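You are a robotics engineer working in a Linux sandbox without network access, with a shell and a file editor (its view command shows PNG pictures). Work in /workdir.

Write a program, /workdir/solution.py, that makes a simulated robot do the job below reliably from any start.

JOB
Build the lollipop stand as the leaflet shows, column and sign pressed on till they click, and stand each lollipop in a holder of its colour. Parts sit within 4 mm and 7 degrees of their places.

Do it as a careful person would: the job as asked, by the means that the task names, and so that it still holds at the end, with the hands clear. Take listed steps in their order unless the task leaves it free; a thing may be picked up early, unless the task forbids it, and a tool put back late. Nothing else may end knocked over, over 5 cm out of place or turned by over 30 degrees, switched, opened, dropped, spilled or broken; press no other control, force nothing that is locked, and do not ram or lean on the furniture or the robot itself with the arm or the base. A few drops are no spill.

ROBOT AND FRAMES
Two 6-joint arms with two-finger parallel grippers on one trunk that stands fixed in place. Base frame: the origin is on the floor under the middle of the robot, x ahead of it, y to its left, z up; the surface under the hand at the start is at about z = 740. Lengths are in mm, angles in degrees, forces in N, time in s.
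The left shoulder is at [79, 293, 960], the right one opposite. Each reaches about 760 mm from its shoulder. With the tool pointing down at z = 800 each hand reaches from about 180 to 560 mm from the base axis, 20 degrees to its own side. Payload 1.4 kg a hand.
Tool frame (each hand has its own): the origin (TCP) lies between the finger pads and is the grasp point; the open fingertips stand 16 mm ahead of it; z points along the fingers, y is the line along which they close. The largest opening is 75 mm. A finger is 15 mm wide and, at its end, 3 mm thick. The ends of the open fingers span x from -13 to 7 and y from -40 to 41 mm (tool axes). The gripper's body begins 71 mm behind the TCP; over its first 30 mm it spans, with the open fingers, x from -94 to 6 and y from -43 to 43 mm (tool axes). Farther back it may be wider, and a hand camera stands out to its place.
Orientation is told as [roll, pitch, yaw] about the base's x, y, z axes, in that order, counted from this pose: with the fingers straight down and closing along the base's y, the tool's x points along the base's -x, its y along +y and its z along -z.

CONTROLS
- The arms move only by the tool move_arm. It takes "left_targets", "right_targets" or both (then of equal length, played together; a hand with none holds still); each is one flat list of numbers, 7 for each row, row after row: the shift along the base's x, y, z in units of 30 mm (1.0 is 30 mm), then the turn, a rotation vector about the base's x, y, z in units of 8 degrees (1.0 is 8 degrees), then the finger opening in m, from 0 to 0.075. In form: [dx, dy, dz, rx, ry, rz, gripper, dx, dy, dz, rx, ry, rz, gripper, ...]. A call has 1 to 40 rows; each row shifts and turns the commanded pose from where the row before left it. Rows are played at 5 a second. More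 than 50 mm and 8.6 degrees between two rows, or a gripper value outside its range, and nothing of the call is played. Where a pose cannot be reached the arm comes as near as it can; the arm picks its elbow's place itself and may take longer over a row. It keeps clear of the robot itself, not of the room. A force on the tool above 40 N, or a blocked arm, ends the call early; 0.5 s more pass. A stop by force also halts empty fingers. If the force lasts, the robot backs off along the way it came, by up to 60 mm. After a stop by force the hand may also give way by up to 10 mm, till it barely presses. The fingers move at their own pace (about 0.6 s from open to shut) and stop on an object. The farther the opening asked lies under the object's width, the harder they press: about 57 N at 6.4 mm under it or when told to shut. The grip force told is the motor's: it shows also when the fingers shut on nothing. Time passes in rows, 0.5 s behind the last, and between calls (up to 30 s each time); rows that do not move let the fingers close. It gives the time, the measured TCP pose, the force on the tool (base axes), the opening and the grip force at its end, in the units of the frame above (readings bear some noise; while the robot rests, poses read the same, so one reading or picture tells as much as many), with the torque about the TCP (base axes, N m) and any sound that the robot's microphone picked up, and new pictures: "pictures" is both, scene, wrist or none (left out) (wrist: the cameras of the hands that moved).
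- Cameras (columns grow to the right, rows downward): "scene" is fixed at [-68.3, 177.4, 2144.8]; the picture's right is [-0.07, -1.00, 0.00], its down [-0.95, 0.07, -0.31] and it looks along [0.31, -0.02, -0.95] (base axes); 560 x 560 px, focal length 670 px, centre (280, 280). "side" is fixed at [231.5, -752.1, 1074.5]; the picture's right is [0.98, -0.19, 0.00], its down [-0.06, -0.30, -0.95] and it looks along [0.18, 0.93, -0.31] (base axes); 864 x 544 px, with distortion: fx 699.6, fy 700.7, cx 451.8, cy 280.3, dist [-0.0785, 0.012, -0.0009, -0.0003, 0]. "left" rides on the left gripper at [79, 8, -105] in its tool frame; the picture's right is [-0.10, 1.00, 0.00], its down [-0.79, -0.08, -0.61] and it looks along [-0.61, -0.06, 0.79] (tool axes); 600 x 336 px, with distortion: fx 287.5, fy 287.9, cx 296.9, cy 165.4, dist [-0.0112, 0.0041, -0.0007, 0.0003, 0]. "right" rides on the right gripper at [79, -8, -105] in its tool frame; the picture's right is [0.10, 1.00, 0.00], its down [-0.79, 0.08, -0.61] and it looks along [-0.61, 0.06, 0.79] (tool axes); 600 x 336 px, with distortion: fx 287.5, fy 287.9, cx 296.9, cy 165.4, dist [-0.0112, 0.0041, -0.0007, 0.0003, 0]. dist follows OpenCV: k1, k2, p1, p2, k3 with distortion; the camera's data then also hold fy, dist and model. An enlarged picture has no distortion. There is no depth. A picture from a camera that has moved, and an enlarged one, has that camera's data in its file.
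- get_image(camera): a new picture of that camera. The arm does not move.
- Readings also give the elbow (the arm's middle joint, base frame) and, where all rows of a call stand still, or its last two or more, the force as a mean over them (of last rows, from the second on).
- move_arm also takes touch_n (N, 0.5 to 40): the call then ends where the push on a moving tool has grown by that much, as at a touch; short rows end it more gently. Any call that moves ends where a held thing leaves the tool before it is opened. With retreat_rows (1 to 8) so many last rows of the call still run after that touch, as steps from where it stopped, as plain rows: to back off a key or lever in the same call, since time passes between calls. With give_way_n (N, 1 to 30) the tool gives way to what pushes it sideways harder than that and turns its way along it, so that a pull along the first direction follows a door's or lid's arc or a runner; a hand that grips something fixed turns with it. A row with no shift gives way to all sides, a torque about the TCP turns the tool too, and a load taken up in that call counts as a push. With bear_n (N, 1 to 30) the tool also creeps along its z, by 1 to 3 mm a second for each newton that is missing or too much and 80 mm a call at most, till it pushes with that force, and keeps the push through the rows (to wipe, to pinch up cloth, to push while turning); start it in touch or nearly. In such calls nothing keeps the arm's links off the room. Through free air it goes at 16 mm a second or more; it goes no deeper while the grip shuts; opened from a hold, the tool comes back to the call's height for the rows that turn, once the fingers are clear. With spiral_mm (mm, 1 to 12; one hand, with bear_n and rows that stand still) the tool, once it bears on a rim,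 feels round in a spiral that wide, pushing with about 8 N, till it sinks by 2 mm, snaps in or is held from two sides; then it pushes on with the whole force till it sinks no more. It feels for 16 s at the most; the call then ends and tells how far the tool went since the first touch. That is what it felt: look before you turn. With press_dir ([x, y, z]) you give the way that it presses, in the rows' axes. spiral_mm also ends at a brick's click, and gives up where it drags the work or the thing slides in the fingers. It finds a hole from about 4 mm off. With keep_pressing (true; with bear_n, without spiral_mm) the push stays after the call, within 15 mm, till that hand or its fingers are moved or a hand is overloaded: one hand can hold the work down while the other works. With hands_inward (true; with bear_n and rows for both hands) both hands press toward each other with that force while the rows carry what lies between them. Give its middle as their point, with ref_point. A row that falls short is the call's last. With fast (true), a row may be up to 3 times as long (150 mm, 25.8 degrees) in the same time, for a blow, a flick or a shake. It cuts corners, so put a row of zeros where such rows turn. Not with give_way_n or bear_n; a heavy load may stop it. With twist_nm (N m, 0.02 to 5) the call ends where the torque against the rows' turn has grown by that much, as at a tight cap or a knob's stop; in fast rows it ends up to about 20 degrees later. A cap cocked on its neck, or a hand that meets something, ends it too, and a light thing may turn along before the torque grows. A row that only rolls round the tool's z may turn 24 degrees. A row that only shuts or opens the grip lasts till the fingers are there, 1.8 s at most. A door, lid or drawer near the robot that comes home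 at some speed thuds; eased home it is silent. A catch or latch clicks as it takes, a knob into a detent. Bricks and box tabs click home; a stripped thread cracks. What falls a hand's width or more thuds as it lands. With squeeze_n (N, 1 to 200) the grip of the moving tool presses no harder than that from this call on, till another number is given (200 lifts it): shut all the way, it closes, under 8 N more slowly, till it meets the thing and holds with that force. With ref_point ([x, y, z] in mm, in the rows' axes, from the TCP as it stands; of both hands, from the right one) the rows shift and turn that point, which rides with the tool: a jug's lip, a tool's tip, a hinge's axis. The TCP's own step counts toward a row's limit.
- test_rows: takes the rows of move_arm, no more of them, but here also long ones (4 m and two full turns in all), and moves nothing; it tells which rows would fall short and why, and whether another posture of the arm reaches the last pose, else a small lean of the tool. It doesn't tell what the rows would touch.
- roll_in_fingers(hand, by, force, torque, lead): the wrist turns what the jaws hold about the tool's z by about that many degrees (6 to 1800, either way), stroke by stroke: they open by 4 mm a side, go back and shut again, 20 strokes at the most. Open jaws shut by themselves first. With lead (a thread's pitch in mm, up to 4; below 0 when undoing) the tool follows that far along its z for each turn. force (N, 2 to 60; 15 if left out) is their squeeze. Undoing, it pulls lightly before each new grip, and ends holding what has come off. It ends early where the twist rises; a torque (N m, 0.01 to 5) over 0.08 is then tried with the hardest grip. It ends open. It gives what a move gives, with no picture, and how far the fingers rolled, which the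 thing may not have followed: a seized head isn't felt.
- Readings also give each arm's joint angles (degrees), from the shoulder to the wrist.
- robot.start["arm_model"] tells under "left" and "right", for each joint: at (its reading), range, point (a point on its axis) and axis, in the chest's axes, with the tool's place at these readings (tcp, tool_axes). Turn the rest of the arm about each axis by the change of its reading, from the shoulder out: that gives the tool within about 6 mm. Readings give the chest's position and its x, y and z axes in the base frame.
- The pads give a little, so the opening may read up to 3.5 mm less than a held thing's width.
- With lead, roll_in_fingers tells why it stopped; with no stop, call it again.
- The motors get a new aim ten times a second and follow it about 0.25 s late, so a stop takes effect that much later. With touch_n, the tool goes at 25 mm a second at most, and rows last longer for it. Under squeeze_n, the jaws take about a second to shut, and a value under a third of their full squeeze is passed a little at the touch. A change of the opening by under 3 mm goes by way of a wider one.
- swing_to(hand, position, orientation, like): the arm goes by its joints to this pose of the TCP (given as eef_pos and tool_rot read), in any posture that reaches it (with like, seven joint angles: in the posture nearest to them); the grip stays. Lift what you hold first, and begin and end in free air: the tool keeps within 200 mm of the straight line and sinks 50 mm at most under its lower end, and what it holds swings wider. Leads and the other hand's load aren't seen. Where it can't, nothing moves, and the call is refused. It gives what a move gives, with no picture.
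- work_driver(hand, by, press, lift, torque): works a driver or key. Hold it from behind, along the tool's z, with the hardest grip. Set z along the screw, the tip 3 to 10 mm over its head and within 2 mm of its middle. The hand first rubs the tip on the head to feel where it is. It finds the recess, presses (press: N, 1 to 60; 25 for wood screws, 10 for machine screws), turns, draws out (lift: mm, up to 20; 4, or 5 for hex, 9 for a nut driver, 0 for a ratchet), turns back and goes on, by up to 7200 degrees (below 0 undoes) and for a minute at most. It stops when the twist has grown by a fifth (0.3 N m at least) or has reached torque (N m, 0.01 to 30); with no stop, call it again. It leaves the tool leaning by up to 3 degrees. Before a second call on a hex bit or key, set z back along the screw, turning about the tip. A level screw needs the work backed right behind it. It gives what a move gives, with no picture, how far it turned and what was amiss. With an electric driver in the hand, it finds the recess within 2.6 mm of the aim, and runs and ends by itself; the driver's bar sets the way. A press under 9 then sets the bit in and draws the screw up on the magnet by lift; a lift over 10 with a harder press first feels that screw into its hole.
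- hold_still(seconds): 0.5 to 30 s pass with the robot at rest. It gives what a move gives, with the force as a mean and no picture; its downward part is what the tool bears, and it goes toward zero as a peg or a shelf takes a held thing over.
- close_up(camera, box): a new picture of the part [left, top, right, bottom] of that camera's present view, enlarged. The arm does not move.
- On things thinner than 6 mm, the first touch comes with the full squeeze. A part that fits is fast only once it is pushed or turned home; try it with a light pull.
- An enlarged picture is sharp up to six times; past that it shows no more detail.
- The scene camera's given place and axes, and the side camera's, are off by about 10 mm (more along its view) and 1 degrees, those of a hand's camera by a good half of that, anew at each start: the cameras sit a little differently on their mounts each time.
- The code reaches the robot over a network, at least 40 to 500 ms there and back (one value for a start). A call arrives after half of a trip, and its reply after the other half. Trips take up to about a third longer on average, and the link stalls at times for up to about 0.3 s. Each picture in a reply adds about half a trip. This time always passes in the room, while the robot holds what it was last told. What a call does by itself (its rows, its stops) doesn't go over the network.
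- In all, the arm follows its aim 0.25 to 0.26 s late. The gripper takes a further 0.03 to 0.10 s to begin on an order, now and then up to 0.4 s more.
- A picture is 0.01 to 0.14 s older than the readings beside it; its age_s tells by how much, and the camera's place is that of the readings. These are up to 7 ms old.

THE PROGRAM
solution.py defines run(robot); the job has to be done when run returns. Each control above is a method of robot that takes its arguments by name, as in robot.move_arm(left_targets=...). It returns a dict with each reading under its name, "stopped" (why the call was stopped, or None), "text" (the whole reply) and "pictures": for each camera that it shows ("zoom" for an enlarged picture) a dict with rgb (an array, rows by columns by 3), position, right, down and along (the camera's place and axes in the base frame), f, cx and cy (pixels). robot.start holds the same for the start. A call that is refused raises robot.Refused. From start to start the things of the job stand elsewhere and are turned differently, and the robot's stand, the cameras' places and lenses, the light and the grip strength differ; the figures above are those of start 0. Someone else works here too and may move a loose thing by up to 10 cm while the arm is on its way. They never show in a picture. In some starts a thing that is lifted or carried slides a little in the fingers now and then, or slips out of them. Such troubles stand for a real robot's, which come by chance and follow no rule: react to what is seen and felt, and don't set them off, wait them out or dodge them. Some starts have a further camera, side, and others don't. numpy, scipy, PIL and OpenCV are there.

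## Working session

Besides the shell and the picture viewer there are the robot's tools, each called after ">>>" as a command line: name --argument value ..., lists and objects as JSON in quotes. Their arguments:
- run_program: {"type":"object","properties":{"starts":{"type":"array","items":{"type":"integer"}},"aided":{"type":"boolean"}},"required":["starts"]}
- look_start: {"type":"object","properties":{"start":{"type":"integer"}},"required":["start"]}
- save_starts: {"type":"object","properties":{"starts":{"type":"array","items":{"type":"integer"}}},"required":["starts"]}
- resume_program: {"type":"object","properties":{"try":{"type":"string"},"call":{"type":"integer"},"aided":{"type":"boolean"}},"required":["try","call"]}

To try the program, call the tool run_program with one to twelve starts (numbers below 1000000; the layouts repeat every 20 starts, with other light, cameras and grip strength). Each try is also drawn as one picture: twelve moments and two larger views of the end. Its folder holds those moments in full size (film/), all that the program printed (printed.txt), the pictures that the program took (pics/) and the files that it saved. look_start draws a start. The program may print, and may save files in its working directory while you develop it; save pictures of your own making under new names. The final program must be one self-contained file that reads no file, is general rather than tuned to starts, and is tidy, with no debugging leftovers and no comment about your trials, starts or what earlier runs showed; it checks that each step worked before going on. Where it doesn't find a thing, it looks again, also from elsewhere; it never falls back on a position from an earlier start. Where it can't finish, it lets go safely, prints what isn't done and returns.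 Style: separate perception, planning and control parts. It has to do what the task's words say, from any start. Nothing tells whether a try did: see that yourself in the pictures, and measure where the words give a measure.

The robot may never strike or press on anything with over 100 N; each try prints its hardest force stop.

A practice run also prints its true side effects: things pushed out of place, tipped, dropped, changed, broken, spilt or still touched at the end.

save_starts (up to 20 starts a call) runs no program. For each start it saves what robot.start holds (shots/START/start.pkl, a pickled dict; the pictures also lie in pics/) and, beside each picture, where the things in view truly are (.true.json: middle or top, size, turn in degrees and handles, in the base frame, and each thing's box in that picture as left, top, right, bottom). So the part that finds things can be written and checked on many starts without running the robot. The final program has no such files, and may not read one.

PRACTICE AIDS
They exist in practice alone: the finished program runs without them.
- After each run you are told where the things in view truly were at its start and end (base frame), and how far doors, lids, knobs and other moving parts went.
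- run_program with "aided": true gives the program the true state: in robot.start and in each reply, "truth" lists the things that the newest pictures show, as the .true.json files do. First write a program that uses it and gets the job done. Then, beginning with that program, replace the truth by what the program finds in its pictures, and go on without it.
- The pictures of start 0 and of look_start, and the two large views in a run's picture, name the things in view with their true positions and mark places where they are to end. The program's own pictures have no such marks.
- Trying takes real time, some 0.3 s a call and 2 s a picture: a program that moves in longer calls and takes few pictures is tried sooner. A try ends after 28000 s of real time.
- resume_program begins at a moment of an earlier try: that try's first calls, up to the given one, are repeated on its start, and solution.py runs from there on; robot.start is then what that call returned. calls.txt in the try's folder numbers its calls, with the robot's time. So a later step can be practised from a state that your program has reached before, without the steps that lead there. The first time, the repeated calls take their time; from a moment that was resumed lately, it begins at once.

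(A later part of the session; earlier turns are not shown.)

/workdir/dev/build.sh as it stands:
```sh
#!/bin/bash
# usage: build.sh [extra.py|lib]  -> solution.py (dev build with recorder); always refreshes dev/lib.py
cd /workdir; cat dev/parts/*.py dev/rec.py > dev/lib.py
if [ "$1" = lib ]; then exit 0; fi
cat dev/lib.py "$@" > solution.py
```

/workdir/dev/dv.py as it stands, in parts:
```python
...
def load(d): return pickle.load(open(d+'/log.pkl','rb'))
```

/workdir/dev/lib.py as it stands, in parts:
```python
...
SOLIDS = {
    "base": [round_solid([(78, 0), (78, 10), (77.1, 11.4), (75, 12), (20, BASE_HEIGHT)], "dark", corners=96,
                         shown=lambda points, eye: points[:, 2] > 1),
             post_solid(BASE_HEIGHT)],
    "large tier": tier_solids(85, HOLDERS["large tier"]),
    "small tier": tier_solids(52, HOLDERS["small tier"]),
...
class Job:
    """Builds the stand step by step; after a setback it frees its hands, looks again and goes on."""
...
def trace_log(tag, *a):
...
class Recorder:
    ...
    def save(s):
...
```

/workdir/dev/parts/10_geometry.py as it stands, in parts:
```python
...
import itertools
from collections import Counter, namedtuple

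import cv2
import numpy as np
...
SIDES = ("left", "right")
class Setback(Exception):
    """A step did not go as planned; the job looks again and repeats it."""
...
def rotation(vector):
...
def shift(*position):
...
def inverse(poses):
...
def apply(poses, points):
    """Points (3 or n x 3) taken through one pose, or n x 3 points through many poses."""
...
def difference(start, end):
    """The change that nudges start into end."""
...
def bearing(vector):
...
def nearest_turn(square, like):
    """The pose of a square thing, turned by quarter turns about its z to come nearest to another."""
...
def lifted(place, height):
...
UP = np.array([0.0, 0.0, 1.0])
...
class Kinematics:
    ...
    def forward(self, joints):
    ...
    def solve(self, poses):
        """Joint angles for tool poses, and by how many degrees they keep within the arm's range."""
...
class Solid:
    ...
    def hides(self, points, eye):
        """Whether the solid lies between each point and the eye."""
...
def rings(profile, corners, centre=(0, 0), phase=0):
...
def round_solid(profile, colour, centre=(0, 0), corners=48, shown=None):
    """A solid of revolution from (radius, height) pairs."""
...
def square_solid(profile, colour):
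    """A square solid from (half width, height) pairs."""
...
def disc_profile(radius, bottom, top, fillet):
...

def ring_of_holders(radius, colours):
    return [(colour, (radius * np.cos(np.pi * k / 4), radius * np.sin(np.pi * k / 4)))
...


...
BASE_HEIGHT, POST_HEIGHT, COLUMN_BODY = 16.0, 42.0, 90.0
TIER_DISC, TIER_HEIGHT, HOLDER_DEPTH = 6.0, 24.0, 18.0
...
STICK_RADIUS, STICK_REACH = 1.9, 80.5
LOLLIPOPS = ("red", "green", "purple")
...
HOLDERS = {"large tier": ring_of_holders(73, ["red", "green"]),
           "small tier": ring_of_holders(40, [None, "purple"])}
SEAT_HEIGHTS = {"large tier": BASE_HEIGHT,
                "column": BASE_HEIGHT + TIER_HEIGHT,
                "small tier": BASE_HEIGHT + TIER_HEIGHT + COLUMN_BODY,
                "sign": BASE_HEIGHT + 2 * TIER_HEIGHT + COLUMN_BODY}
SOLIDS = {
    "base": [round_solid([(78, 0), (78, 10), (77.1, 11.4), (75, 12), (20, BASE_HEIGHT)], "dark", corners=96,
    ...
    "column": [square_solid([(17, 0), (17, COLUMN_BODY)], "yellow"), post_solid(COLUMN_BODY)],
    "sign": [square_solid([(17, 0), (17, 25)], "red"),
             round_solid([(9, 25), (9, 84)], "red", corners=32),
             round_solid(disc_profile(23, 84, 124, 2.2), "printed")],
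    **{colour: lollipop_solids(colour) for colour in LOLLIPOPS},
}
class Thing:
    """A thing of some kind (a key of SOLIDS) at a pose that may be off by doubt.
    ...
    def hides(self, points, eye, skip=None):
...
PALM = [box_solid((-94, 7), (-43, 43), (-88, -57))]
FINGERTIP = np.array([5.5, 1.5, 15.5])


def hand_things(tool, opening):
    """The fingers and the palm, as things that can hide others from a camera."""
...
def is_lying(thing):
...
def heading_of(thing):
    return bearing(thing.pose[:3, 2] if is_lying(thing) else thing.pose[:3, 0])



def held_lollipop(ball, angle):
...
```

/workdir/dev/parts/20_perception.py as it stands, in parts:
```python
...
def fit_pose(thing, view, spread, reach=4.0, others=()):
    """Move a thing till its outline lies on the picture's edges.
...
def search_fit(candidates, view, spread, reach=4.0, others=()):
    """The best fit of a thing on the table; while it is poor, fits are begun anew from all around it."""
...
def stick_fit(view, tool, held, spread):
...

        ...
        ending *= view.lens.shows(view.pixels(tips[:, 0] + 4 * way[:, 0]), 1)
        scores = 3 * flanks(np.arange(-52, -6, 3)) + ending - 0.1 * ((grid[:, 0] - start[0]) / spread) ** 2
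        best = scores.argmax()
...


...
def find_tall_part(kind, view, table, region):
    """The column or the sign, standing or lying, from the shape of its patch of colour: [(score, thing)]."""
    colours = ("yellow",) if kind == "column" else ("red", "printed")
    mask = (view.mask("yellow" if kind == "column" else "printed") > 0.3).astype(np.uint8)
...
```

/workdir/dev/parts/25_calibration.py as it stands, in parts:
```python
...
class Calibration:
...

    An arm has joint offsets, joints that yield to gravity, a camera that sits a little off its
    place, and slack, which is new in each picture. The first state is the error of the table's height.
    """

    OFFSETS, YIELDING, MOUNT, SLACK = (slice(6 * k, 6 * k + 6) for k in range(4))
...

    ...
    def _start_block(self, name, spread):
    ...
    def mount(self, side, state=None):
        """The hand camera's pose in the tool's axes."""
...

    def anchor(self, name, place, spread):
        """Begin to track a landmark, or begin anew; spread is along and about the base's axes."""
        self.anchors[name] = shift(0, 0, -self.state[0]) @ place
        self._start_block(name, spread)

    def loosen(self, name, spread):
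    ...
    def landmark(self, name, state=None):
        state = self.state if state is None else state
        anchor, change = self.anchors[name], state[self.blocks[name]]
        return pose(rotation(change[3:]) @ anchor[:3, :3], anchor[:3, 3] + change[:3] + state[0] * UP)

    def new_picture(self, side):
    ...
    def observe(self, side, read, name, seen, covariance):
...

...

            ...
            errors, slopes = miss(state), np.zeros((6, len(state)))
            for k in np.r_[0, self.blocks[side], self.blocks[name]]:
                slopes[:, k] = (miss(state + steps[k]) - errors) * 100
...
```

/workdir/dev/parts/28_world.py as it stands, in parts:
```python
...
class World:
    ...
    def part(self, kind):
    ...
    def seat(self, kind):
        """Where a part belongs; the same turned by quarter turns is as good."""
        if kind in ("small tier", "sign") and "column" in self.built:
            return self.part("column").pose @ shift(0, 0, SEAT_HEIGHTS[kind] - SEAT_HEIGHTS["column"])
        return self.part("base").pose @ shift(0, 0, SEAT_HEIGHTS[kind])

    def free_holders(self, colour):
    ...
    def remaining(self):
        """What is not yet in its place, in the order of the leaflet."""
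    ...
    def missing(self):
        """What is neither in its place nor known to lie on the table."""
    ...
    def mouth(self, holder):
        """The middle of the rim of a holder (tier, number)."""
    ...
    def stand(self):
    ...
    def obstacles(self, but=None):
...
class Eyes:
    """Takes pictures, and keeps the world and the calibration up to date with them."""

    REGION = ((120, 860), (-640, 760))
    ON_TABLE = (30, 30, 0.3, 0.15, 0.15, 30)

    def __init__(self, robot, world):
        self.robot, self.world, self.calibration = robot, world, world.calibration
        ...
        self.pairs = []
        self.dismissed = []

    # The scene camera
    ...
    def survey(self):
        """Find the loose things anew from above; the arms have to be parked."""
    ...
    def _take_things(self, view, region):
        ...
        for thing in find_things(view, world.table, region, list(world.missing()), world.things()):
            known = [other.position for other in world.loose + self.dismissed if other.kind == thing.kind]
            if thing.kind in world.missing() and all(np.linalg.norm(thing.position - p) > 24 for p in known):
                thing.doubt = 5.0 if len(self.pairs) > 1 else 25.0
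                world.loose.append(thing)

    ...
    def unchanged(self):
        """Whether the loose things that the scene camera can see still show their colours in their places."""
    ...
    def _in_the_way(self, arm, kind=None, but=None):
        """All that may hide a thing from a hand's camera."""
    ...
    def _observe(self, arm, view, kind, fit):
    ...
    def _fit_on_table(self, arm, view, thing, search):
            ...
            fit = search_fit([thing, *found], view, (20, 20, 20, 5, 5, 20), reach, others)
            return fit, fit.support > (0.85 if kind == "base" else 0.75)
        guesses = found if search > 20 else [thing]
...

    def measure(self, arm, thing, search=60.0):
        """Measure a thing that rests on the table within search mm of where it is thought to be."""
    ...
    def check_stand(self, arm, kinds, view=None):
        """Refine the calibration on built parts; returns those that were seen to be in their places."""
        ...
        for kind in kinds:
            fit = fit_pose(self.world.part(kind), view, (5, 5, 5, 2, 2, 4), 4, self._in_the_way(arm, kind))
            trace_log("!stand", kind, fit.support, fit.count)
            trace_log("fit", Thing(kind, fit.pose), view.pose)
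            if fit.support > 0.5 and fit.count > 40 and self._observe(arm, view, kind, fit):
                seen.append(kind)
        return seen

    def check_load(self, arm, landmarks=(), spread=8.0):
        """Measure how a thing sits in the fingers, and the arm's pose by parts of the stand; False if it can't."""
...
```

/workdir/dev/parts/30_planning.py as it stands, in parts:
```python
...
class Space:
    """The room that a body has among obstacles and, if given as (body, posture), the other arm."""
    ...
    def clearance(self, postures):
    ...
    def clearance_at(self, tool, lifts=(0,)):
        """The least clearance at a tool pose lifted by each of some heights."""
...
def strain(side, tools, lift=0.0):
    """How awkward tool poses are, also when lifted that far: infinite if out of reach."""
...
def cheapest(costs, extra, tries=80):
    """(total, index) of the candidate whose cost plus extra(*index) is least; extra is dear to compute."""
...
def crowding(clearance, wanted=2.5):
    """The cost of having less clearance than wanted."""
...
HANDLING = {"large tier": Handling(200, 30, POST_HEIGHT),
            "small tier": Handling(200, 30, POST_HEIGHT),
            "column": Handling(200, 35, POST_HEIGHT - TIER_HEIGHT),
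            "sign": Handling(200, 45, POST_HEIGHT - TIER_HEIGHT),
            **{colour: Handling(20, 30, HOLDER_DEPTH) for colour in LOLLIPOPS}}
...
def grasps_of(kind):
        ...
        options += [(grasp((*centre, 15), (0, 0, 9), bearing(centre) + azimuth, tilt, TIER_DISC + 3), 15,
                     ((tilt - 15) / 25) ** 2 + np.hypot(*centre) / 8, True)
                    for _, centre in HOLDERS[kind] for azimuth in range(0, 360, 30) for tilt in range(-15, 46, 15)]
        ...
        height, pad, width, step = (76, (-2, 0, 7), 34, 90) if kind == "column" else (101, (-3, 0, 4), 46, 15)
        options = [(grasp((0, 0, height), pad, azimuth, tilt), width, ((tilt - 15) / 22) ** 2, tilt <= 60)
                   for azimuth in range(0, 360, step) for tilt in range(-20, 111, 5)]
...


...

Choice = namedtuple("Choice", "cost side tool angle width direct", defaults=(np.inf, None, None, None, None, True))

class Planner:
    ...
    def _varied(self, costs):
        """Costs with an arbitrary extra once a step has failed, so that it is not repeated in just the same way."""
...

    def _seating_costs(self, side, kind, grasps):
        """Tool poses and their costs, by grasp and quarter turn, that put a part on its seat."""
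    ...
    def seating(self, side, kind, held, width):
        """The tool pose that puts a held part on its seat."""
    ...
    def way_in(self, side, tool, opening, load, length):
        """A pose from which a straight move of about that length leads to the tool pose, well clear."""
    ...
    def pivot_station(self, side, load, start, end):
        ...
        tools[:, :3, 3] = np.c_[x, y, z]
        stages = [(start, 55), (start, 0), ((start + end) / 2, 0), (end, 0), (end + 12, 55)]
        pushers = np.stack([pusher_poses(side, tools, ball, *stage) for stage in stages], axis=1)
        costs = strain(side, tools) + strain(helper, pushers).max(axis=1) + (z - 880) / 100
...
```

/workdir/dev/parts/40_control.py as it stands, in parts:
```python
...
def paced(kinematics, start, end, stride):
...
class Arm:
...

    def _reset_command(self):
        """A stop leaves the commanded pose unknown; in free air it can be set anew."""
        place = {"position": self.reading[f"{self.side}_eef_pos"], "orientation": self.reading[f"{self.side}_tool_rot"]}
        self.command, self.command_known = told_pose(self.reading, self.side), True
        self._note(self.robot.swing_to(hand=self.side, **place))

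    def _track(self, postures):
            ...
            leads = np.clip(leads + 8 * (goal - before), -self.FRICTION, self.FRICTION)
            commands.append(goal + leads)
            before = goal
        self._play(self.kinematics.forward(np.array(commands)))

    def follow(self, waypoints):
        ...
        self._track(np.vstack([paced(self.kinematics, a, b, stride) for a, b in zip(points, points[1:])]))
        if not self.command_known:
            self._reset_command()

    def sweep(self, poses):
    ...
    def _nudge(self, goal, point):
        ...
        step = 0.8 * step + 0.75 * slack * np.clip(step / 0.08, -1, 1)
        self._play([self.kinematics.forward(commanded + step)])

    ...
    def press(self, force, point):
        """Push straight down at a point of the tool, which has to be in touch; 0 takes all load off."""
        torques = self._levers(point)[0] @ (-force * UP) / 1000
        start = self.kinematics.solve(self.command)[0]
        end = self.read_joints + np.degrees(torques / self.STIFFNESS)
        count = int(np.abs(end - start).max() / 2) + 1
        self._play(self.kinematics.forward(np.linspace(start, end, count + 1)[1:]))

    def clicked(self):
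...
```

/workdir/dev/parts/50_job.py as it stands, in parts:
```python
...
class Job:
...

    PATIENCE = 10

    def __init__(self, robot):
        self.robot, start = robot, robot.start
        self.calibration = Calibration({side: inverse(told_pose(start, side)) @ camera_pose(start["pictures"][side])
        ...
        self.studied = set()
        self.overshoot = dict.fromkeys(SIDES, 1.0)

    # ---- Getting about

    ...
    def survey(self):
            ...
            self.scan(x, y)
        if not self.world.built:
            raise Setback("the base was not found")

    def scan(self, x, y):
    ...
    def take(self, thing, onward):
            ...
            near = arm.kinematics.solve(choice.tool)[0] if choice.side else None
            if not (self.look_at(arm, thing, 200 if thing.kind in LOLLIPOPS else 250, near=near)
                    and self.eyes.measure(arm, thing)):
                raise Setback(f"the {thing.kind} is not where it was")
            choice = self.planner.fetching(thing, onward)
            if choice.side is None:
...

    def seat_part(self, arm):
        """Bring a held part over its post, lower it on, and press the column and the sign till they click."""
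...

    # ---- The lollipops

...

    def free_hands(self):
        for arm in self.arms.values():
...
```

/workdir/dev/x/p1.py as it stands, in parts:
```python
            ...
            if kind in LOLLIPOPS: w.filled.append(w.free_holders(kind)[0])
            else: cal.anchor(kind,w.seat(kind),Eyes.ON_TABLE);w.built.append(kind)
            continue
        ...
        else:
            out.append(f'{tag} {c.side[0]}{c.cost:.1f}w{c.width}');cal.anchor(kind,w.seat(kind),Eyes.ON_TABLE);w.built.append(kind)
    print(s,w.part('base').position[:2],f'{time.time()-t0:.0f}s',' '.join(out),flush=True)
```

```bash
cd /workdir && python - <<'E'
def edit(p,*pairs):
    s=open('dev/parts/'+p).read()
    for a,b in pairs:
        assert s.count(a)==1,(p,a,s.count(a));s=s.replace(a,b)
    open('dev/parts/'+p,'w').write(s)
edit('10_geometry.py',
('''    "sign": [square_solid([(17, 0), (17, 25)], "red"),
             round_solid([(9, 25), (9, 84)], "red", corners=32),
             round_solid(disc_profile(23, 84, 124, 2.2), "printed")],
''','''    "sign": sign_solids(),
'''),
('''def ring_of_holders(''','''def sign_solids():
    """A block, a stem, and a printed head with a yellow stripe at each end."""
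    block, head = square_solid([(17, 0), (17, 25)], "red"), 23.25
    return [block,
            round_solid([(8.9, 25), (8.9, 83)], "red", corners=32,
                        shown=lambda points, eye: ~block.hides(points, 2 * points - eye)),
            round_solid([(head, 83), (head, 86.9)], "yellow"),
            round_solid([(head, 86.9), (head, 118.3)], "red",
                        shown=lambda points, eye: (points[:, 2] < 87.5) | (points[:, 2] > 117.7)),
            round_solid([(head, 118.3), (head, 122.1)], "yellow"),
            round_solid(disc_profile(head, 122.1, 124, 1.9), "red")]


def ring_of_holders('''),
('''FINGERTIP = np.array([5.5, 1.5, 15.5])
''',''),
('''    return bearing(thing.pose[:3, 2] if is_lying(thing) else thing.pose[:3, 0])


''','''    return bearing(thing.pose[:3, 2] if is_lying(thing) else thing.pose[:3, 0])

'''),
('''SEAT_HEIGHTS = {"large tier": BASE_HEIGHT,
                "column": BASE_HEIGHT + TIER_HEIGHT,
                "small tier": BASE_HEIGHT + TIER_HEIGHT + COLUMN_BODY,
                "sign": BASE_HEIGHT + 2 * TIER_HEIGHT + COLUMN_BODY}
''','''SEATS = {"large tier": ("base", BASE_HEIGHT),
         "column": ("base", BASE_HEIGHT + TIER_HEIGHT),
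         "small tier": ("column", COLUMN_BODY),
         "sign": ("column", COLUMN_BODY + TIER_HEIGHT)}
'''))
edit('20_perception.py',
('''("yellow",) if kind == "column" else ("red", "printed")''','''("yellow",) if kind == "column" else ("red", "yellow")'''),
('''ending - 0.1 * ((grid[:, 0] - start[0]) / spread) ** 2''','''ending - 0.05 * np.abs(grid[:, 0] - start[0]).clip(0, 5)'''))
edit('25_calibration.py',
('''    place, and slack, which is new in each picture. The first state is the error of the table's height.
''','''    place, and slack, which is new in each picture. The first state is the error of the table's height.
    A landmark rests on the table or on another landmark, with which it then moves.
'''),
('''    def anchor(self, name, place, spread):
        """Begin to track a landmark, or begin anew; spread is along and about the base's axes."""
        self.anchors[name] = shift(0, 0, -self.state[0]) @ place
        self._start_block(name, spread)
''','''    def anchor(self, name, place, spread, support=None):
        """Begin to track a landmark, or begin anew; spread is along and about the base's axes."""
        self.anchors[name] = support, inverse(self.landmark(support)) @ place
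        self._start_block(name, spread)
'''),
('''        state = self.state if state is None else state
        anchor, change = self.anchors[name], state[self.blocks[name]]
        return pose(rotation(change[3:]) @ anchor[:3, :3], anchor[:3, 3] + change[:3] + state[0] * UP)
''','''        """The pose of a landmark; without a name, how the table lies off its given height."""
        state = self.state if state is None else state
        if name is None:
            return shift(0, 0, state[0])
        (support, offset), change = self.anchors[name], state[self.blocks[name]]
        anchor = self.landmark(support, state) @ offset
        return pose(rotation(change[3:]) @ anchor[:3, :3], anchor[:3, 3] + change[:3])

    def _states_of(self, name):
        return [0] if name is None else [*self.blocks[name], *self._states_of(self.anchors[name][0])]
'''),
('''np.r_[0, self.blocks[side], self.blocks[name]]''','''[*self.blocks[side], *self._states_of(name)]'''))
edit('28_world.py',
('''        if kind in ("small tier", "sign") and "column" in self.built:
            return self.part("column").pose @ shift(0, 0, SEAT_HEIGHTS[kind] - SEAT_HEIGHTS["column"])
        return self.part("base").pose @ shift(0, 0, SEAT_HEIGHTS[kind])
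''','''        support, height = SEATS[kind]
        return self.part(support).pose @ shift(0, 0, height)

    def add_part(self, kind):
        """Note that a part is on its seat; a tier has more play there than a part that clicks."""
        play = (0.4, 0.4, 0.3, 0.3, 0.3, 1.5) if kind in HOLDERS else (0.25, 0.25, 0.3, 0.3, 0.3, 0.8)
        self.calibration.anchor(kind, self.seat(kind), play, SEATS[kind][0])
        self.built.append(kind)
'''),
('''            known = [other.position for other in world.loose + self.dismissed if other.kind == thing.kind]
            if thing.kind in world.missing() and all(np.linalg.norm(thing.position - p) > 24 for p in known):
''','''            known, refuted = (sum(other.kind == thing.kind and np.linalg.norm(other.middle - thing.middle) < 24
                                  for other in others) for others in (world.loose, self.refuted))
            if thing.kind in world.missing() and not known and refuted < 2:
'''),
('''        self.dismissed = []
''','''        self.refuted = []
'''),
('''    """Takes pictures, and keeps the world and the calibration up to date with them."""
''','''    """Takes pictures, and keeps the world and the calibration up to date with them.

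    refuted holds the finds that a closer look did not bear out; one refuted twice is passed over.
    """
'''),
('''fit.support > (0.85 if kind == "base" else 0.75)''','''fit.support > {"base": 0.85, "sign": 0.65}.get(kind, 0.75)'''),
('''            fit = fit_pose(self.world.part(kind), view, (5, 5, 5, 2, 2, 4), 4, self._in_the_way(arm, kind))
            trace_log("!stand", kind, fit.support, fit.count)
            trace_log("fit", Thing(kind, fit.pose), view.pose)
            if fit.support > 0.5 and fit.count > 40 and self._observe(arm, view, kind, fit):
                seen.append(kind)
        return seen
''','''            part, others = self.world.part(kind), self._in_the_way(arm, kind)
            fit = fit_pose(part, view, (5, 5, 5, 2, 2, 4), 4, others)
            if fit.support < 0.6 and kind in HOLDERS and not seen:
                wider = search_fit([part], view, (20, 20, 5, 2, 2, 15), 8, others)
                fit = wider if wider.support > 0.75 and wider.count > 60 else fit
            trace_log("!stand", kind, fit.support, fit.count)
            trace_log("fit", Thing(kind, fit.pose), view.pose)
            taken = fit.support > 0.5 and fit.count > 40 and self._observe(arm, view, kind, fit)
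            if not (taken or seen) and fit.support > 0.75 and fit.count > 60:
                self.calibration.loosen("base", self.SHOVED)
                taken = self._observe(arm, view, kind, fit)
            seen += [kind] * bool(taken)
        return seen
'''),
('''    ON_TABLE = (30, 30, 0.3, 0.15, 0.15, 30)
''','''    ON_TABLE = (30, 30, 0.3, 0.15, 0.15, 30)
    SHOVED = (8, 8, 0, 0, 0, 6)
'''))
edit('30_planning.py',
('''((tilt - 15) / 25) ** 2 + np.hypot(*centre) / 8, True)''','''((tilt - 15) / 25) ** 2 + np.hypot(*centre) / 8, False)'''),
('''((tilt - 15) / 22) ** 2, tilt <= 60)''','''((tilt - 15) / 22) ** 2, tilt <= 50)'''),
('''    def _seating_costs(self''','''    def spotting(self, side, tool, opening, load, kinds):
        """A pose near a tool pose from which the camera sees those parts of the stand past the load."""
        parts = [self.world.part(kind) for kind in kinds]
        marks = [np.vstack([apply(part.pose, solid.points[-1:-24:-6 if len(solid.points) > 12 else -1][:4])
                            for solid in part.solids]) for part in parts]
        moves = np.vstack([rings([(radius, height) for radius in (40, 80, 120, 160)], 12) for height in (10, 40, 80)])
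        tools = np.array([shift(*move) @ tool for move in moves])
        cameras = tools @ self.world.calibration.mount(side)
        space = self.space(side, opening, load)

        def extra(k):
            others = [Thing(load.kind, tools[k] @ load.pose), *hand_things(tools[k], opening), *self.world.stand()]
            unseen = 0.0
            for kind, points in zip(kinds, marks):
                local = apply(inverse(cameras[k]), points)
                hidden = (np.abs(local[:, :2]) > local[:, 2:] * CAMERA_FIELD).any(axis=1)
                for other in (other for other in others if other.kind != kind):
                    hidden |= other.hides(points, cameras[k, :3, 3])
                unseen += hidden.mean() / len(kinds)
            return 8 * unseen + crowding(space.clearance_at(tools[k]) / 3, 5)

        _, index = cheapest(self._varied(strain(side, tools) + np.linalg.norm(moves, axis=1) / 80), extra, len(moves))
        return tools[index] if index else tool

    def _seating_costs(self'''),
('''Choice = namedtuple(''','''CAMERA_FIELD = np.array([0.95, 0.52])
Choice = namedtuple('''),
('''        stages = [(start, 55), (start, 0), ((start + end) / 2, 0), (end, 0), (end + 12, 55)]
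''','''        stages = [(start, 55), (start, 0), (end + 14, 55), (end - 18, 0), ((start + end) / 2, 0)]
'''))
edit('40_control.py',
('''        self._note(self.robot.swing_to(hand=self.side, **place))
''','''        self._note(self.robot.swing_to(hand=self.side, like=self.reading[f"{self.side}_joint angles"], **place))
'''),
('''            commands.append(goal + leads)
            before = goal
        self._play(self.kinematics.forward(np.array(commands)))
''','''            commands.append(goal + leads)
            before = goal
        self._command_joints(commands)
'''),
('''    def _reset_command(self):
''','''    def _command_joints(self, postures):
        """Send read joint angles as rows; beyond a joint's range the robot would lose part of a row."""
        self._play(self.kinematics.forward(np.clip(postures, self.kinematics.LOW + 0.3, self.kinematics.HIGH - 0.3)))

    def _reset_command(self):
'''),
('''        if not self.command_known:
            self._reset_command()
''','''        if not self.command_known or np.abs(self.kinematics.solve(self.command)[0] - self.read_joints).max() > 1.8:
            trace_log("!reset", self.kinematics.solve(self.command)[0] - self.read_joints)
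            self._reset_command()
            self._track(paced(self.kinematics, self.joints, points[-1], 10))
'''),
('''        self._play([self.kinematics.forward(commanded + step)])''','''        self._command_joints([commanded + step])'''),
('''        self._play(self.kinematics.forward(np.linspace(start, end, count + 1)[1:]))
''','''        with suppress(Setback):
            self._command_joints(np.linspace(start, end, count + 1)[1:])
'''),
('''        """Push straight down at a point of the tool, which has to be in touch; 0 takes all load off."""''',
'''        """Push straight down at a point of the tool, which has to be in touch; 0 takes all load off.

        A stop only ends the push.
        """'''))
edit('10_geometry.py',('''from collections import Counter, namedtuple
''','''from collections import Counter, namedtuple
from contextlib import suppress
'''))
s=open('dev/parts/50_job.py').read()
a=s.index('    def seat_part(self, arm):');b=s.index('    # ---- The lollipops')
s=s[:a]+'''    def over_seat(self, arm, height):
        """The tool pose that holds the load at that height over its seat."""
        seat = nearest_turn(self.world.seat(arm.load.kind), arm.pose @ arm.load.pose)
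        return lifted(seat, height) @ inverse(arm.load.pose)

    def bring_to_post(self, arm):
        """Carry a held part to just over its post, taking a good look at the stand on the way."""
        kind = arm.load.kind

        def hovering():
            tool = self.planner.seating(arm.side, kind, arm.load.pose, arm.width).tool
            if tool is None:
                raise Setback(f"the {kind} can't be put in its place as it is held")
            return self.planner.way_in(arm.side, lifted(tool, HANDLING[kind].hover + 8), arm.gap, arm.load, 20)

        self.eyes.check_load(arm)
        self.travel(arm, self.planner.spotting(arm.side, hovering(), arm.gap, arm.load, self.LANDMARKS[kind]))
        self.check_grip(arm)
        self.eyes.check_load(arm)
        if not self.eyes.check_stand(arm, self.LANDMARKS[kind]):
            raise Setback("the stand is not seen")
        self.travel(arm, hovering())
        self.check_grip(arm)
        self.eyes.check_load(arm)

    def engage(self, arm):
        """Lower a part till the top of the post is inside it."""
        kind = arm.load.kind
        hover = HANDLING[kind].hover
        for offset in ((0, 0), (0, 0), (1.5, 0), (-1.5, 0), (0, 1.5), (0, -1.5)):
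            arm.slide(self.over_seat(arm, hover + 8), 8)
            self.check_grip(arm)
            if not self.eyes.check_load(arm, self.LANDMARKS[kind]):
                raise Setback(f"the {kind} is not seen in the fingers")
            foot, dipped = arm.load.position, shift(*offset, 0) @ self.over_seat(arm, hover - 9)
            arm.settle(lifted(dipped, 13), 0.9, foot)
            arm.slide(dipped, 2.5)
            trace_log("!engage", arm.miss(dipped, foot))
            if arm.miss(dipped, foot)[2] < 4.5:
                return
        raise Setback(f"the {kind} does not go onto its post")

    def push_home(self, arm):
        """Lower a part to its seat, and press the column and the sign till they click."""
        kind, foot, home = arm.load.kind, arm.load.position, self.over_seat(arm, 0)

        def is_home(play):
            return arm.miss(home, foot)[2] < play if kind in HOLDERS else arm.clicked()

        arm.sounds.clear()
        with suppress(Setback):
            arm.slide(lifted(home, -1), 3)
        trace_log("!lowered", arm.miss(home, foot), arm.sounds)
        for force in (5, 9, 14) if kind in HOLDERS else (5, 9, 14, 20, 26):
            if not is_home(1.2):
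                arm.press(force, foot)
                trace_log("!pressed", force, arm.miss(home, foot), arm.sounds, arm.reading[arm.side + "_wrist_force"], arm.reading["stopped"])
        arm.press(0, foot)
        if not is_home(6):
            raise Setback(f"the {kind} does not go home")

    def seat_part(self, arm):
        kind = arm.load.kind
        self.bring_to_post(arm)
        self.engage(arm)
        self.push_home(arm)
        self.world.add_part(kind)
        self.let_go(arm)
        self.withdraw(arm)
        postures = []
        for _ in range(3):
            if self.look_at(arm, self.world.part(kind), 220, near=arm.joints, unlike=postures) \\
                    and kind in self.eyes.check_stand(arm, [*self.LANDMARKS[kind], kind]):
                trace_log("!seated", difference(self.world.seat(kind), self.world.part(kind).pose))
                return
            postures.append(arm.joints)
        self.world.built.remove(kind)
        raise Setback(f"the {kind} is not seen in its place")

'''+s[b:]
a=s.index('    def free_hands(self):')
s=s[:a]+'''    def lift_off(self, arm):
        """If the load is on a post or in a holder, raise it straight up till it is off."""
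        kind, world = arm.load.kind, self.world
        foot = apply(arm.pose @ arm.load.pose, (0, 0, -STICK_REACH * (kind in LOLLIPOPS)))
        tops = [world.mouth(holder) for holder in world.free_holders(kind)] if kind in LOLLIPOPS else \\
            [apply(world.seat(kind), (0, 0, HANDLING[kind].hover))]
        for top in tops:
            if np.linalg.norm((foot - top)[:2]) < 15 and -50 < foot[2] - top[2] < 6:
                arm.slide(lifted(arm.pose, top[2] + 8 - foot[2]), 4)

    def free_hands(self):
        for arm in self.arms.values():
            if arm.load and not arm.holds():
                arm.load = None
            if arm.load:
                self.lift_off(arm)
            elif Space(arm.body, self.world.obstacles()).clearance(arm.joints)[0] < 12:
                arm.set_fingers(max(arm.opening, min(arm.gap + 10, 75)))
                self.withdraw(arm)
        for arm in self.arms.values():
            if arm.load:
                self.set_down(self.use(arm.side), dict.fromkeys(SIDES, 0.0))

    def build(self):
        """Go on till a last look finds the stand complete, or till one step has failed too often."""
        tries, unsure = Counter(), True
        while unsure or self.world.remaining():
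            tries[len(self.world.remaining())] += 1
            if tries[len(self.world.remaining())] > self.PATIENCE:
                return
            try:
                if unsure:
                    self.free_hands()
                    self.survey()
                    unsure = False
                if self.world.remaining():
                    for side in sorted({*SIDES} - self.studied):
                        self.calibrate(side)
                    self.advance()
                    self.planner.attempt = 0
                    self.park()
                    unsure = not (self.world.remaining() and self.eyes.unchanged())
            except (Setback, self.robot.Refused) as setback:
                trace_log("!SETBACK", setback)
                self.last_setback = setback
                self.planner.attempt += 1
                unsure = True

    def finish(self):
        """Leave the hands empty and clear of the work."""
        for _ in range(3):
            with suppress(Setback, self.robot.Refused):
                self.free_hands()
                self.park()
                return
            self.planner.attempt += 1
'''
s=s.replace('''    PATIENCE = 10
''','''    PATIENCE = 10
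    LANDMARKS = {"large tier": ["base"], "column": ["large tier"],
                 "small tier": ["large tier", "column"], "sign": ["small tier", "column"]}
''').replace('''        self.overshoot = dict.fromkeys(SIDES, 1.0)
''','''        self.overshoot = dict.fromkeys(SIDES, 1.0)
        self.last_setback = None
''').replace('''            if not (self.look_at(arm, thing, 200 if thing.kind in LOLLIPOPS else 250, near=near)
                    and self.eyes.measure(arm, thing)):
''','''            if not (self.look_at(arm, thing, 200 if thing.kind in LOLLIPOPS else 250, near=near)
                    and self.eyes.measure(arm, thing)):
                self.eyes.refuted.append(thing)
''').replace('''        if not self.world.built:
            raise Setback("the base was not found")
''','''        self.eyes.refuted.clear()
        if not self.world.built:
            raise Setback("the base was not found")
''')
open('dev/parts/50_job.py','w').write(s)
E
grep -n "SEAT_HEIGHTS\|dismissed" dev/parts/*.py; python - <<'E'
import pickle
st=pickle.load(open('/workdir/shots/0/start.pkl','rb'));print(list(st.keys()))
E
```

```text
['stopped', 'text', 'clock', 'left_eef_pos', 'left_tool_rot', 'left_wrist_force', 'left_torque', 'left_opening', 'left_grip_force', 'left_joint angles', 'left_elbow', 'right_eef_pos', 'right_tool_rot', 'right_wrist_force', 'right_torque', 'right_opening', 'right_grip_force', 'right_joint angles', 'right_elbow', 'chest position', 'chest axes', 'pictures', 'arm_model']
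```

```bash
cd /workdir && cat > dev/ed.py <<'E'
def edit(p,*pairs):
    import glob
    f=glob.glob('/workdir/dev/parts/'+p+'*.py')[0];s=open(f).read()
    for a,b in pairs:
        assert s.count(a)==1,(p,a,s.count(a));s=s.replace(a,b)
    open(f,'w').write(s)
E
cd dev && python - <<'E'
from ed import edit
edit('30',('''        parts = [self.world.part(kind) for kind in kinds]
        marks = [np.vstack([apply(part.pose, solid.points[-1:-24:-6 if len(solid.points) > 12 else -1][:4])
                            for solid in part.solids]) for part in parts]
''','''        marks = [apply(self.world.part(kind).pose, np.vstack([solid.top for solid in SOLIDS[kind]])) for kind in kinds]
'''))
edit('10',('''        self.radius = np.linalg.norm(self.points - self.centre, axis=1).max()
''','''        self.radius = np.linalg.norm(self.points - self.centre, axis=1).max()
        self.top = rings([(self.high[0] - self.centre[0], self.high[2])], 4, self.centre)
'''))
E
cd ..; cat > dev/main.py <<'E'
def run(robot):
    R=Recorder(robot);t0=_tm.time();job=Job(R)
    job.PATIENCE=5
    try: job.build();job.finish()
    except Exception: _tb.print_exc(file=__import__('sys').stdout);trace_log('!SETBACK','CRASH')
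    R.save()
    sb=[(n,a[0][:50]) for t,n,a in _TRACE if t=='!SETBACK']
    print('remaining',len(job.world.remaining()),'setbacks',sb,'real',int(_tm.time()-t0))
E
dev/build.sh dev/main.py
sed -i "s/cal.anchor(kind,w.seat(kind),Eyes.ON_TABLE);w.built.append(kind)/w.add_part(kind)/" dev/x/p1.py
python - <<'E'
s=open('/workdir/dev/x/p1.py').read()
s=s.replace("out.append(f'{tag} {c.side[0]}{c.cost:.1f}w{c.width}');","""L=Thing(kind,held);t=P.seating(c.side,kind,held,c.width).tool;h=P.way_in(c.side,lifted(t,HANDLING[kind].hover+8),c.width,L,20);sp=P.spotting(c.side,h,c.width,L,Job.LANDMARKS[kind]);out.append(f'{tag} {c.side[0]}{c.cost:.1f}w{c.width} tilt{np.degrees(np.arccos(-t[2,2])):.0f} in{(h-t)[:3,3].round()} spot{(sp-h)[:3,3].round()}');""")
open('/workdir/dev/x/p1.py','w').write(s)
E
(python dev/x/p1.py 0 1 2 3 4 5 6 7 8 9 > /tmp/p1a.txt 2>&1 &); python dev/x/p1.py 10 11 12 13 14 15 16 17 18 19 > /tmp/p1b.txt 2>&1; sleep 20; cat /tmp/p1a.txt /tmp/p1b.txt | sed -E 's/ [RGP][lr][0-9.]+\+[0-9.]+a[0-9]+p[0-9.]+//g; s/ +/ /g; s/\. /,/g; s/\.\]/]/g; s/ [RGP]~[lr][0-9]+\[[^]]*\]>\[[^]]*\]/ ~/g' | cut -c1-420
```

```text
0 [430,170] 18s large tier l0.2w34 tilt15 in[ 0,0,70] spot[ -80,-139,10] column l0.3w34 tilt15 in[ 0,0,46] spot[-80,139,10] ~ small tier l1.3w34 tilt30 in[ 0,0,70] spot[-80,139,10] sign r3.3w46 tilt50 in[-85,0,26] spot[ -80,-139,10]
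1 [430,120] 22s large tier l0.3w34 tilt15 in[ 0,0,70] spot[ -80,-139,10] column l0.4w34 tilt15 in[ 0,0,46] spot[-80,139,10] ~ small tier l2.8w34 tilt35 in[ 0,0,70] spot[-60,104,10] ~ sign r2.3w46 tilt40 in[-85,0,26] spot[-69,-40,10]
2 [480,120] 15s large tier l0.3w34 tilt15 in[ 0,0,70] spot[ -80,-139,10] column l0.7w34 tilt20 in[ 0,0,46] spot[-80,139,10] small tier r6.0w34 tilt50 in[ 0,-15,63] spot[-139,-80,10] sign r3.3w46 tilt50 in[-85,0,26] spot[ -80,-139,10]
3 [480,120] 20s large tier l0.4w34 tilt20 in[ 0,0,70] spot[ 0,-120,10] column l0.8w34 tilt25 in[ 0,0,46] spot[-80,139,10] ~ small tier r5.6w34 tilt50 in[ 0,-15,63] spot[-139,-80,10] sign r3.1w46 tilt50 in[ 0,-85,26] spot[-40,-69,10]
4 [380,70] 34s large tier l0.2w34 tilt15 in[ 0,0,70] spot[ -80,-139,10] column l0.5w34 tilt20 in[ 0,0,46] spot[-80,139,10] ~ ~ small tier r1.0w34 tilt25 in[ 0,0,70] spot[-139,-80,10] sign r1.0w46 tilt30 in[ 0,-85,26] spot[ 0,-40,10]
5 [480,20] 24s large tier l0.5w34 tilt20 in[ 0,0,70] spot[-80,139,10] column l0.8w34 tilt25 in[ 0,0,46] spot[-80,139,10] small tier r1.8w34 tilt30 in[ 0,0,70] spot[ -60,-104,10] sign r1.5w46 tilt35 in[-85,0,26] spot[-80,0,10]
6 [380,-30] 29s large tier l0.3w34 tilt15 in[ 0,0,70] spot[-40,0,10] column l0.4w34 tilt15 in[ 0,0,46] spot[-139,80,10] ~ ~ small tier r0.5w34 tilt15 in[ 0,0,70] spot[ -80,-139,10] sign r0.6w46 tilt20 in[-85,0,26] spot[-35,20,10]
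7 [530,70] 24s large tier l0.9w34 tilt25 in[ 0,0,70] spot[-80,139,10] column l1.3w34 tilt30 in[ 0,0,46] spot[-80,139,10] ~ small tier r5.3w34 tilt50 in[ 0,0,70] spot[ -60,-104,10] sign r3.2w46 tilt50 in[ 0,-85,26] spot[-104,-60,10]
8 [430,170] 17s large tier l0.6w34 tilt20 in[ 0,0,70] spot[ 0,-120,10] column l0.3w34 tilt15 in[ 0,0,46] spot[-80,139,10] small tier l0.6w34 tilt20 in[ 0,0,70] spot[ 0,80,10] sign r3.3w46 tilt50 in[ 0,-85,26] spot[ 0,-80,10]
9 [530,170] 24s large tier l0.5w34 tilt20 in[ 0,0,70] spot[-80,139,10] column l0.4w34 tilt20 in[ 0,0,46] spot[-80,139,10] small tier~r13[231,134]>[370,120] small tier l0.8w34 tilt20 in[ 0,0,70] spot[ 0,80,10] sign~r8[ 529,-236]>[400,30] sign l1.0w46 tilt30 in[-85,0,26] spot[-35,-20,10]
10 [530,120] 28s large tier l0.4w34 tilt20 in[ 0,0,70] spot[ 0,160,40] column l1.3w34 tilt35 in[ 0,0,46] spot[-80,139,10] small tier l1.1w34 tilt25 in[ 0,0,70] spot[-80,139,10] sign~r8[ 525,-285]>[400,30] sign l1.2w46 tilt30 in[ 0,85,26] spot[-69,40,10]
11 [430,20] 26s large tier l0.3w34 tilt15 in[ 0,0,70] spot[ -80,-139,10] column l0.4w34 tilt20 in[ 0,0,46] spot[-80,139,10] small tier r0.9w34 tilt25 in[ 0,0,70] spot[ -80,-139,10] sign r1.0w46 tilt30 in[ 0,-85,26] spot[ 0,-80,10]
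12 [380,70] 37s large tier l0.2w34 tilt15 in[ 0,0,70] spot[ -80,-139,10] column l0.4w34 tilt15 in[ 0,0,46] spot[-80,139,10] ~ ~ ~ small tier r0.9w34 tilt25 in[ 0,0,70] spot[-139,-80,10] ~ sign r1.1w46 tilt30 in[ 0,-85,26] spot[ 0,-40,10]
13 [530,120] 18s large tier l0.9w34 tilt25 in[ 0,0,70] spot[-80,139,10] column~l14[762,427]>[520,270] column l0.5w34 tilt20 in[ 0,0,46] spot[-80,139,10] small tier l6.2w34 tilt50 in[ 0,0,70] spot[-60,104,10] sign~r12[651,35]>[460,0] sign l1.2w46 tilt30 in[-85,0,26] spot[-40,0,10]
14 [480,70] 17s large tier l0.4w34 tilt20 in[ 0,0,70] spot[-80,139,10] column l0.4w34 tilt20 in[ 0,0,46] spot[-80,139,10] small tier~r14[584,-90]>[320,120] small tier l0.8w34 tilt20 in[ 0,0,70] spot[ 0,80,10] sign l1.8w46 tilt40 in[ 0,0,111] spot[-35,20,10]
15 [480,170] 18s large tier l0.3w34 tilt15 in[ 0,0,70] spot[ -80,-139,10] column l0.4w34 tilt20 in[ 0,0,46] spot[-80,139,10] small tier l3.1w34 tilt40 in[ 0,0,70] spot[-60,104,10] sign l3.8w46 tilt50 in[ 0,0,111] spot[-20,-35,10]
16 [480,-30] 25s large tier l1.0w34 tilt25 in[ 0,0,70] spot[-80,139,10] column l1.1w34 tilt30 in[ 0,0,46] spot[-80,139,10] small tier r1.2w34 tilt25 in[ 0,0,70] spot[ -80,-139,10] sign r1.1w46 tilt30 in[-85,0,26] spot[-40,0,10]
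17 [530,20] 15s large tier l0.9w34 tilt25 in[ 0,0,70] spot[-80,139,10] column l1.2w34 tilt30 in[ 0,0,46] spot[-80,139,10] small tier r3.0w34 tilt40 in[ 0,0,70] spot[ -60,-104,10] sign l2.1w46 tilt40 in[-85,0,26] spot[-69,40,10]
18 [430,20] 30s large tier l0.4w34 tilt15 in[ 0,0,70] spot[ -80,-139,10] column l0.4w34 tilt20 in[ 0,0,46] spot[-80,139,10] ~ small tier r0.9w34 tilt25 in[ 0,0,70] spot[ -80,-139,10] sign r1.0w46 tilt30 in[-85,0,26] spot[-40,0,10]
19 [380,20] 31s large tier l0.3w34 tilt15 in[ 0,0,70] spot[ -80,-139,10] column l0.4w34 tilt15 in[ 0,0,46] spot[-80,139,10] ~ ~ small tier r0.6w34 tilt20 in[ 0,0,70] spot[-139,-80,10] ~ sign r0.6w46 tilt25 in[-85,0,26] spot[-80,0,10]
```

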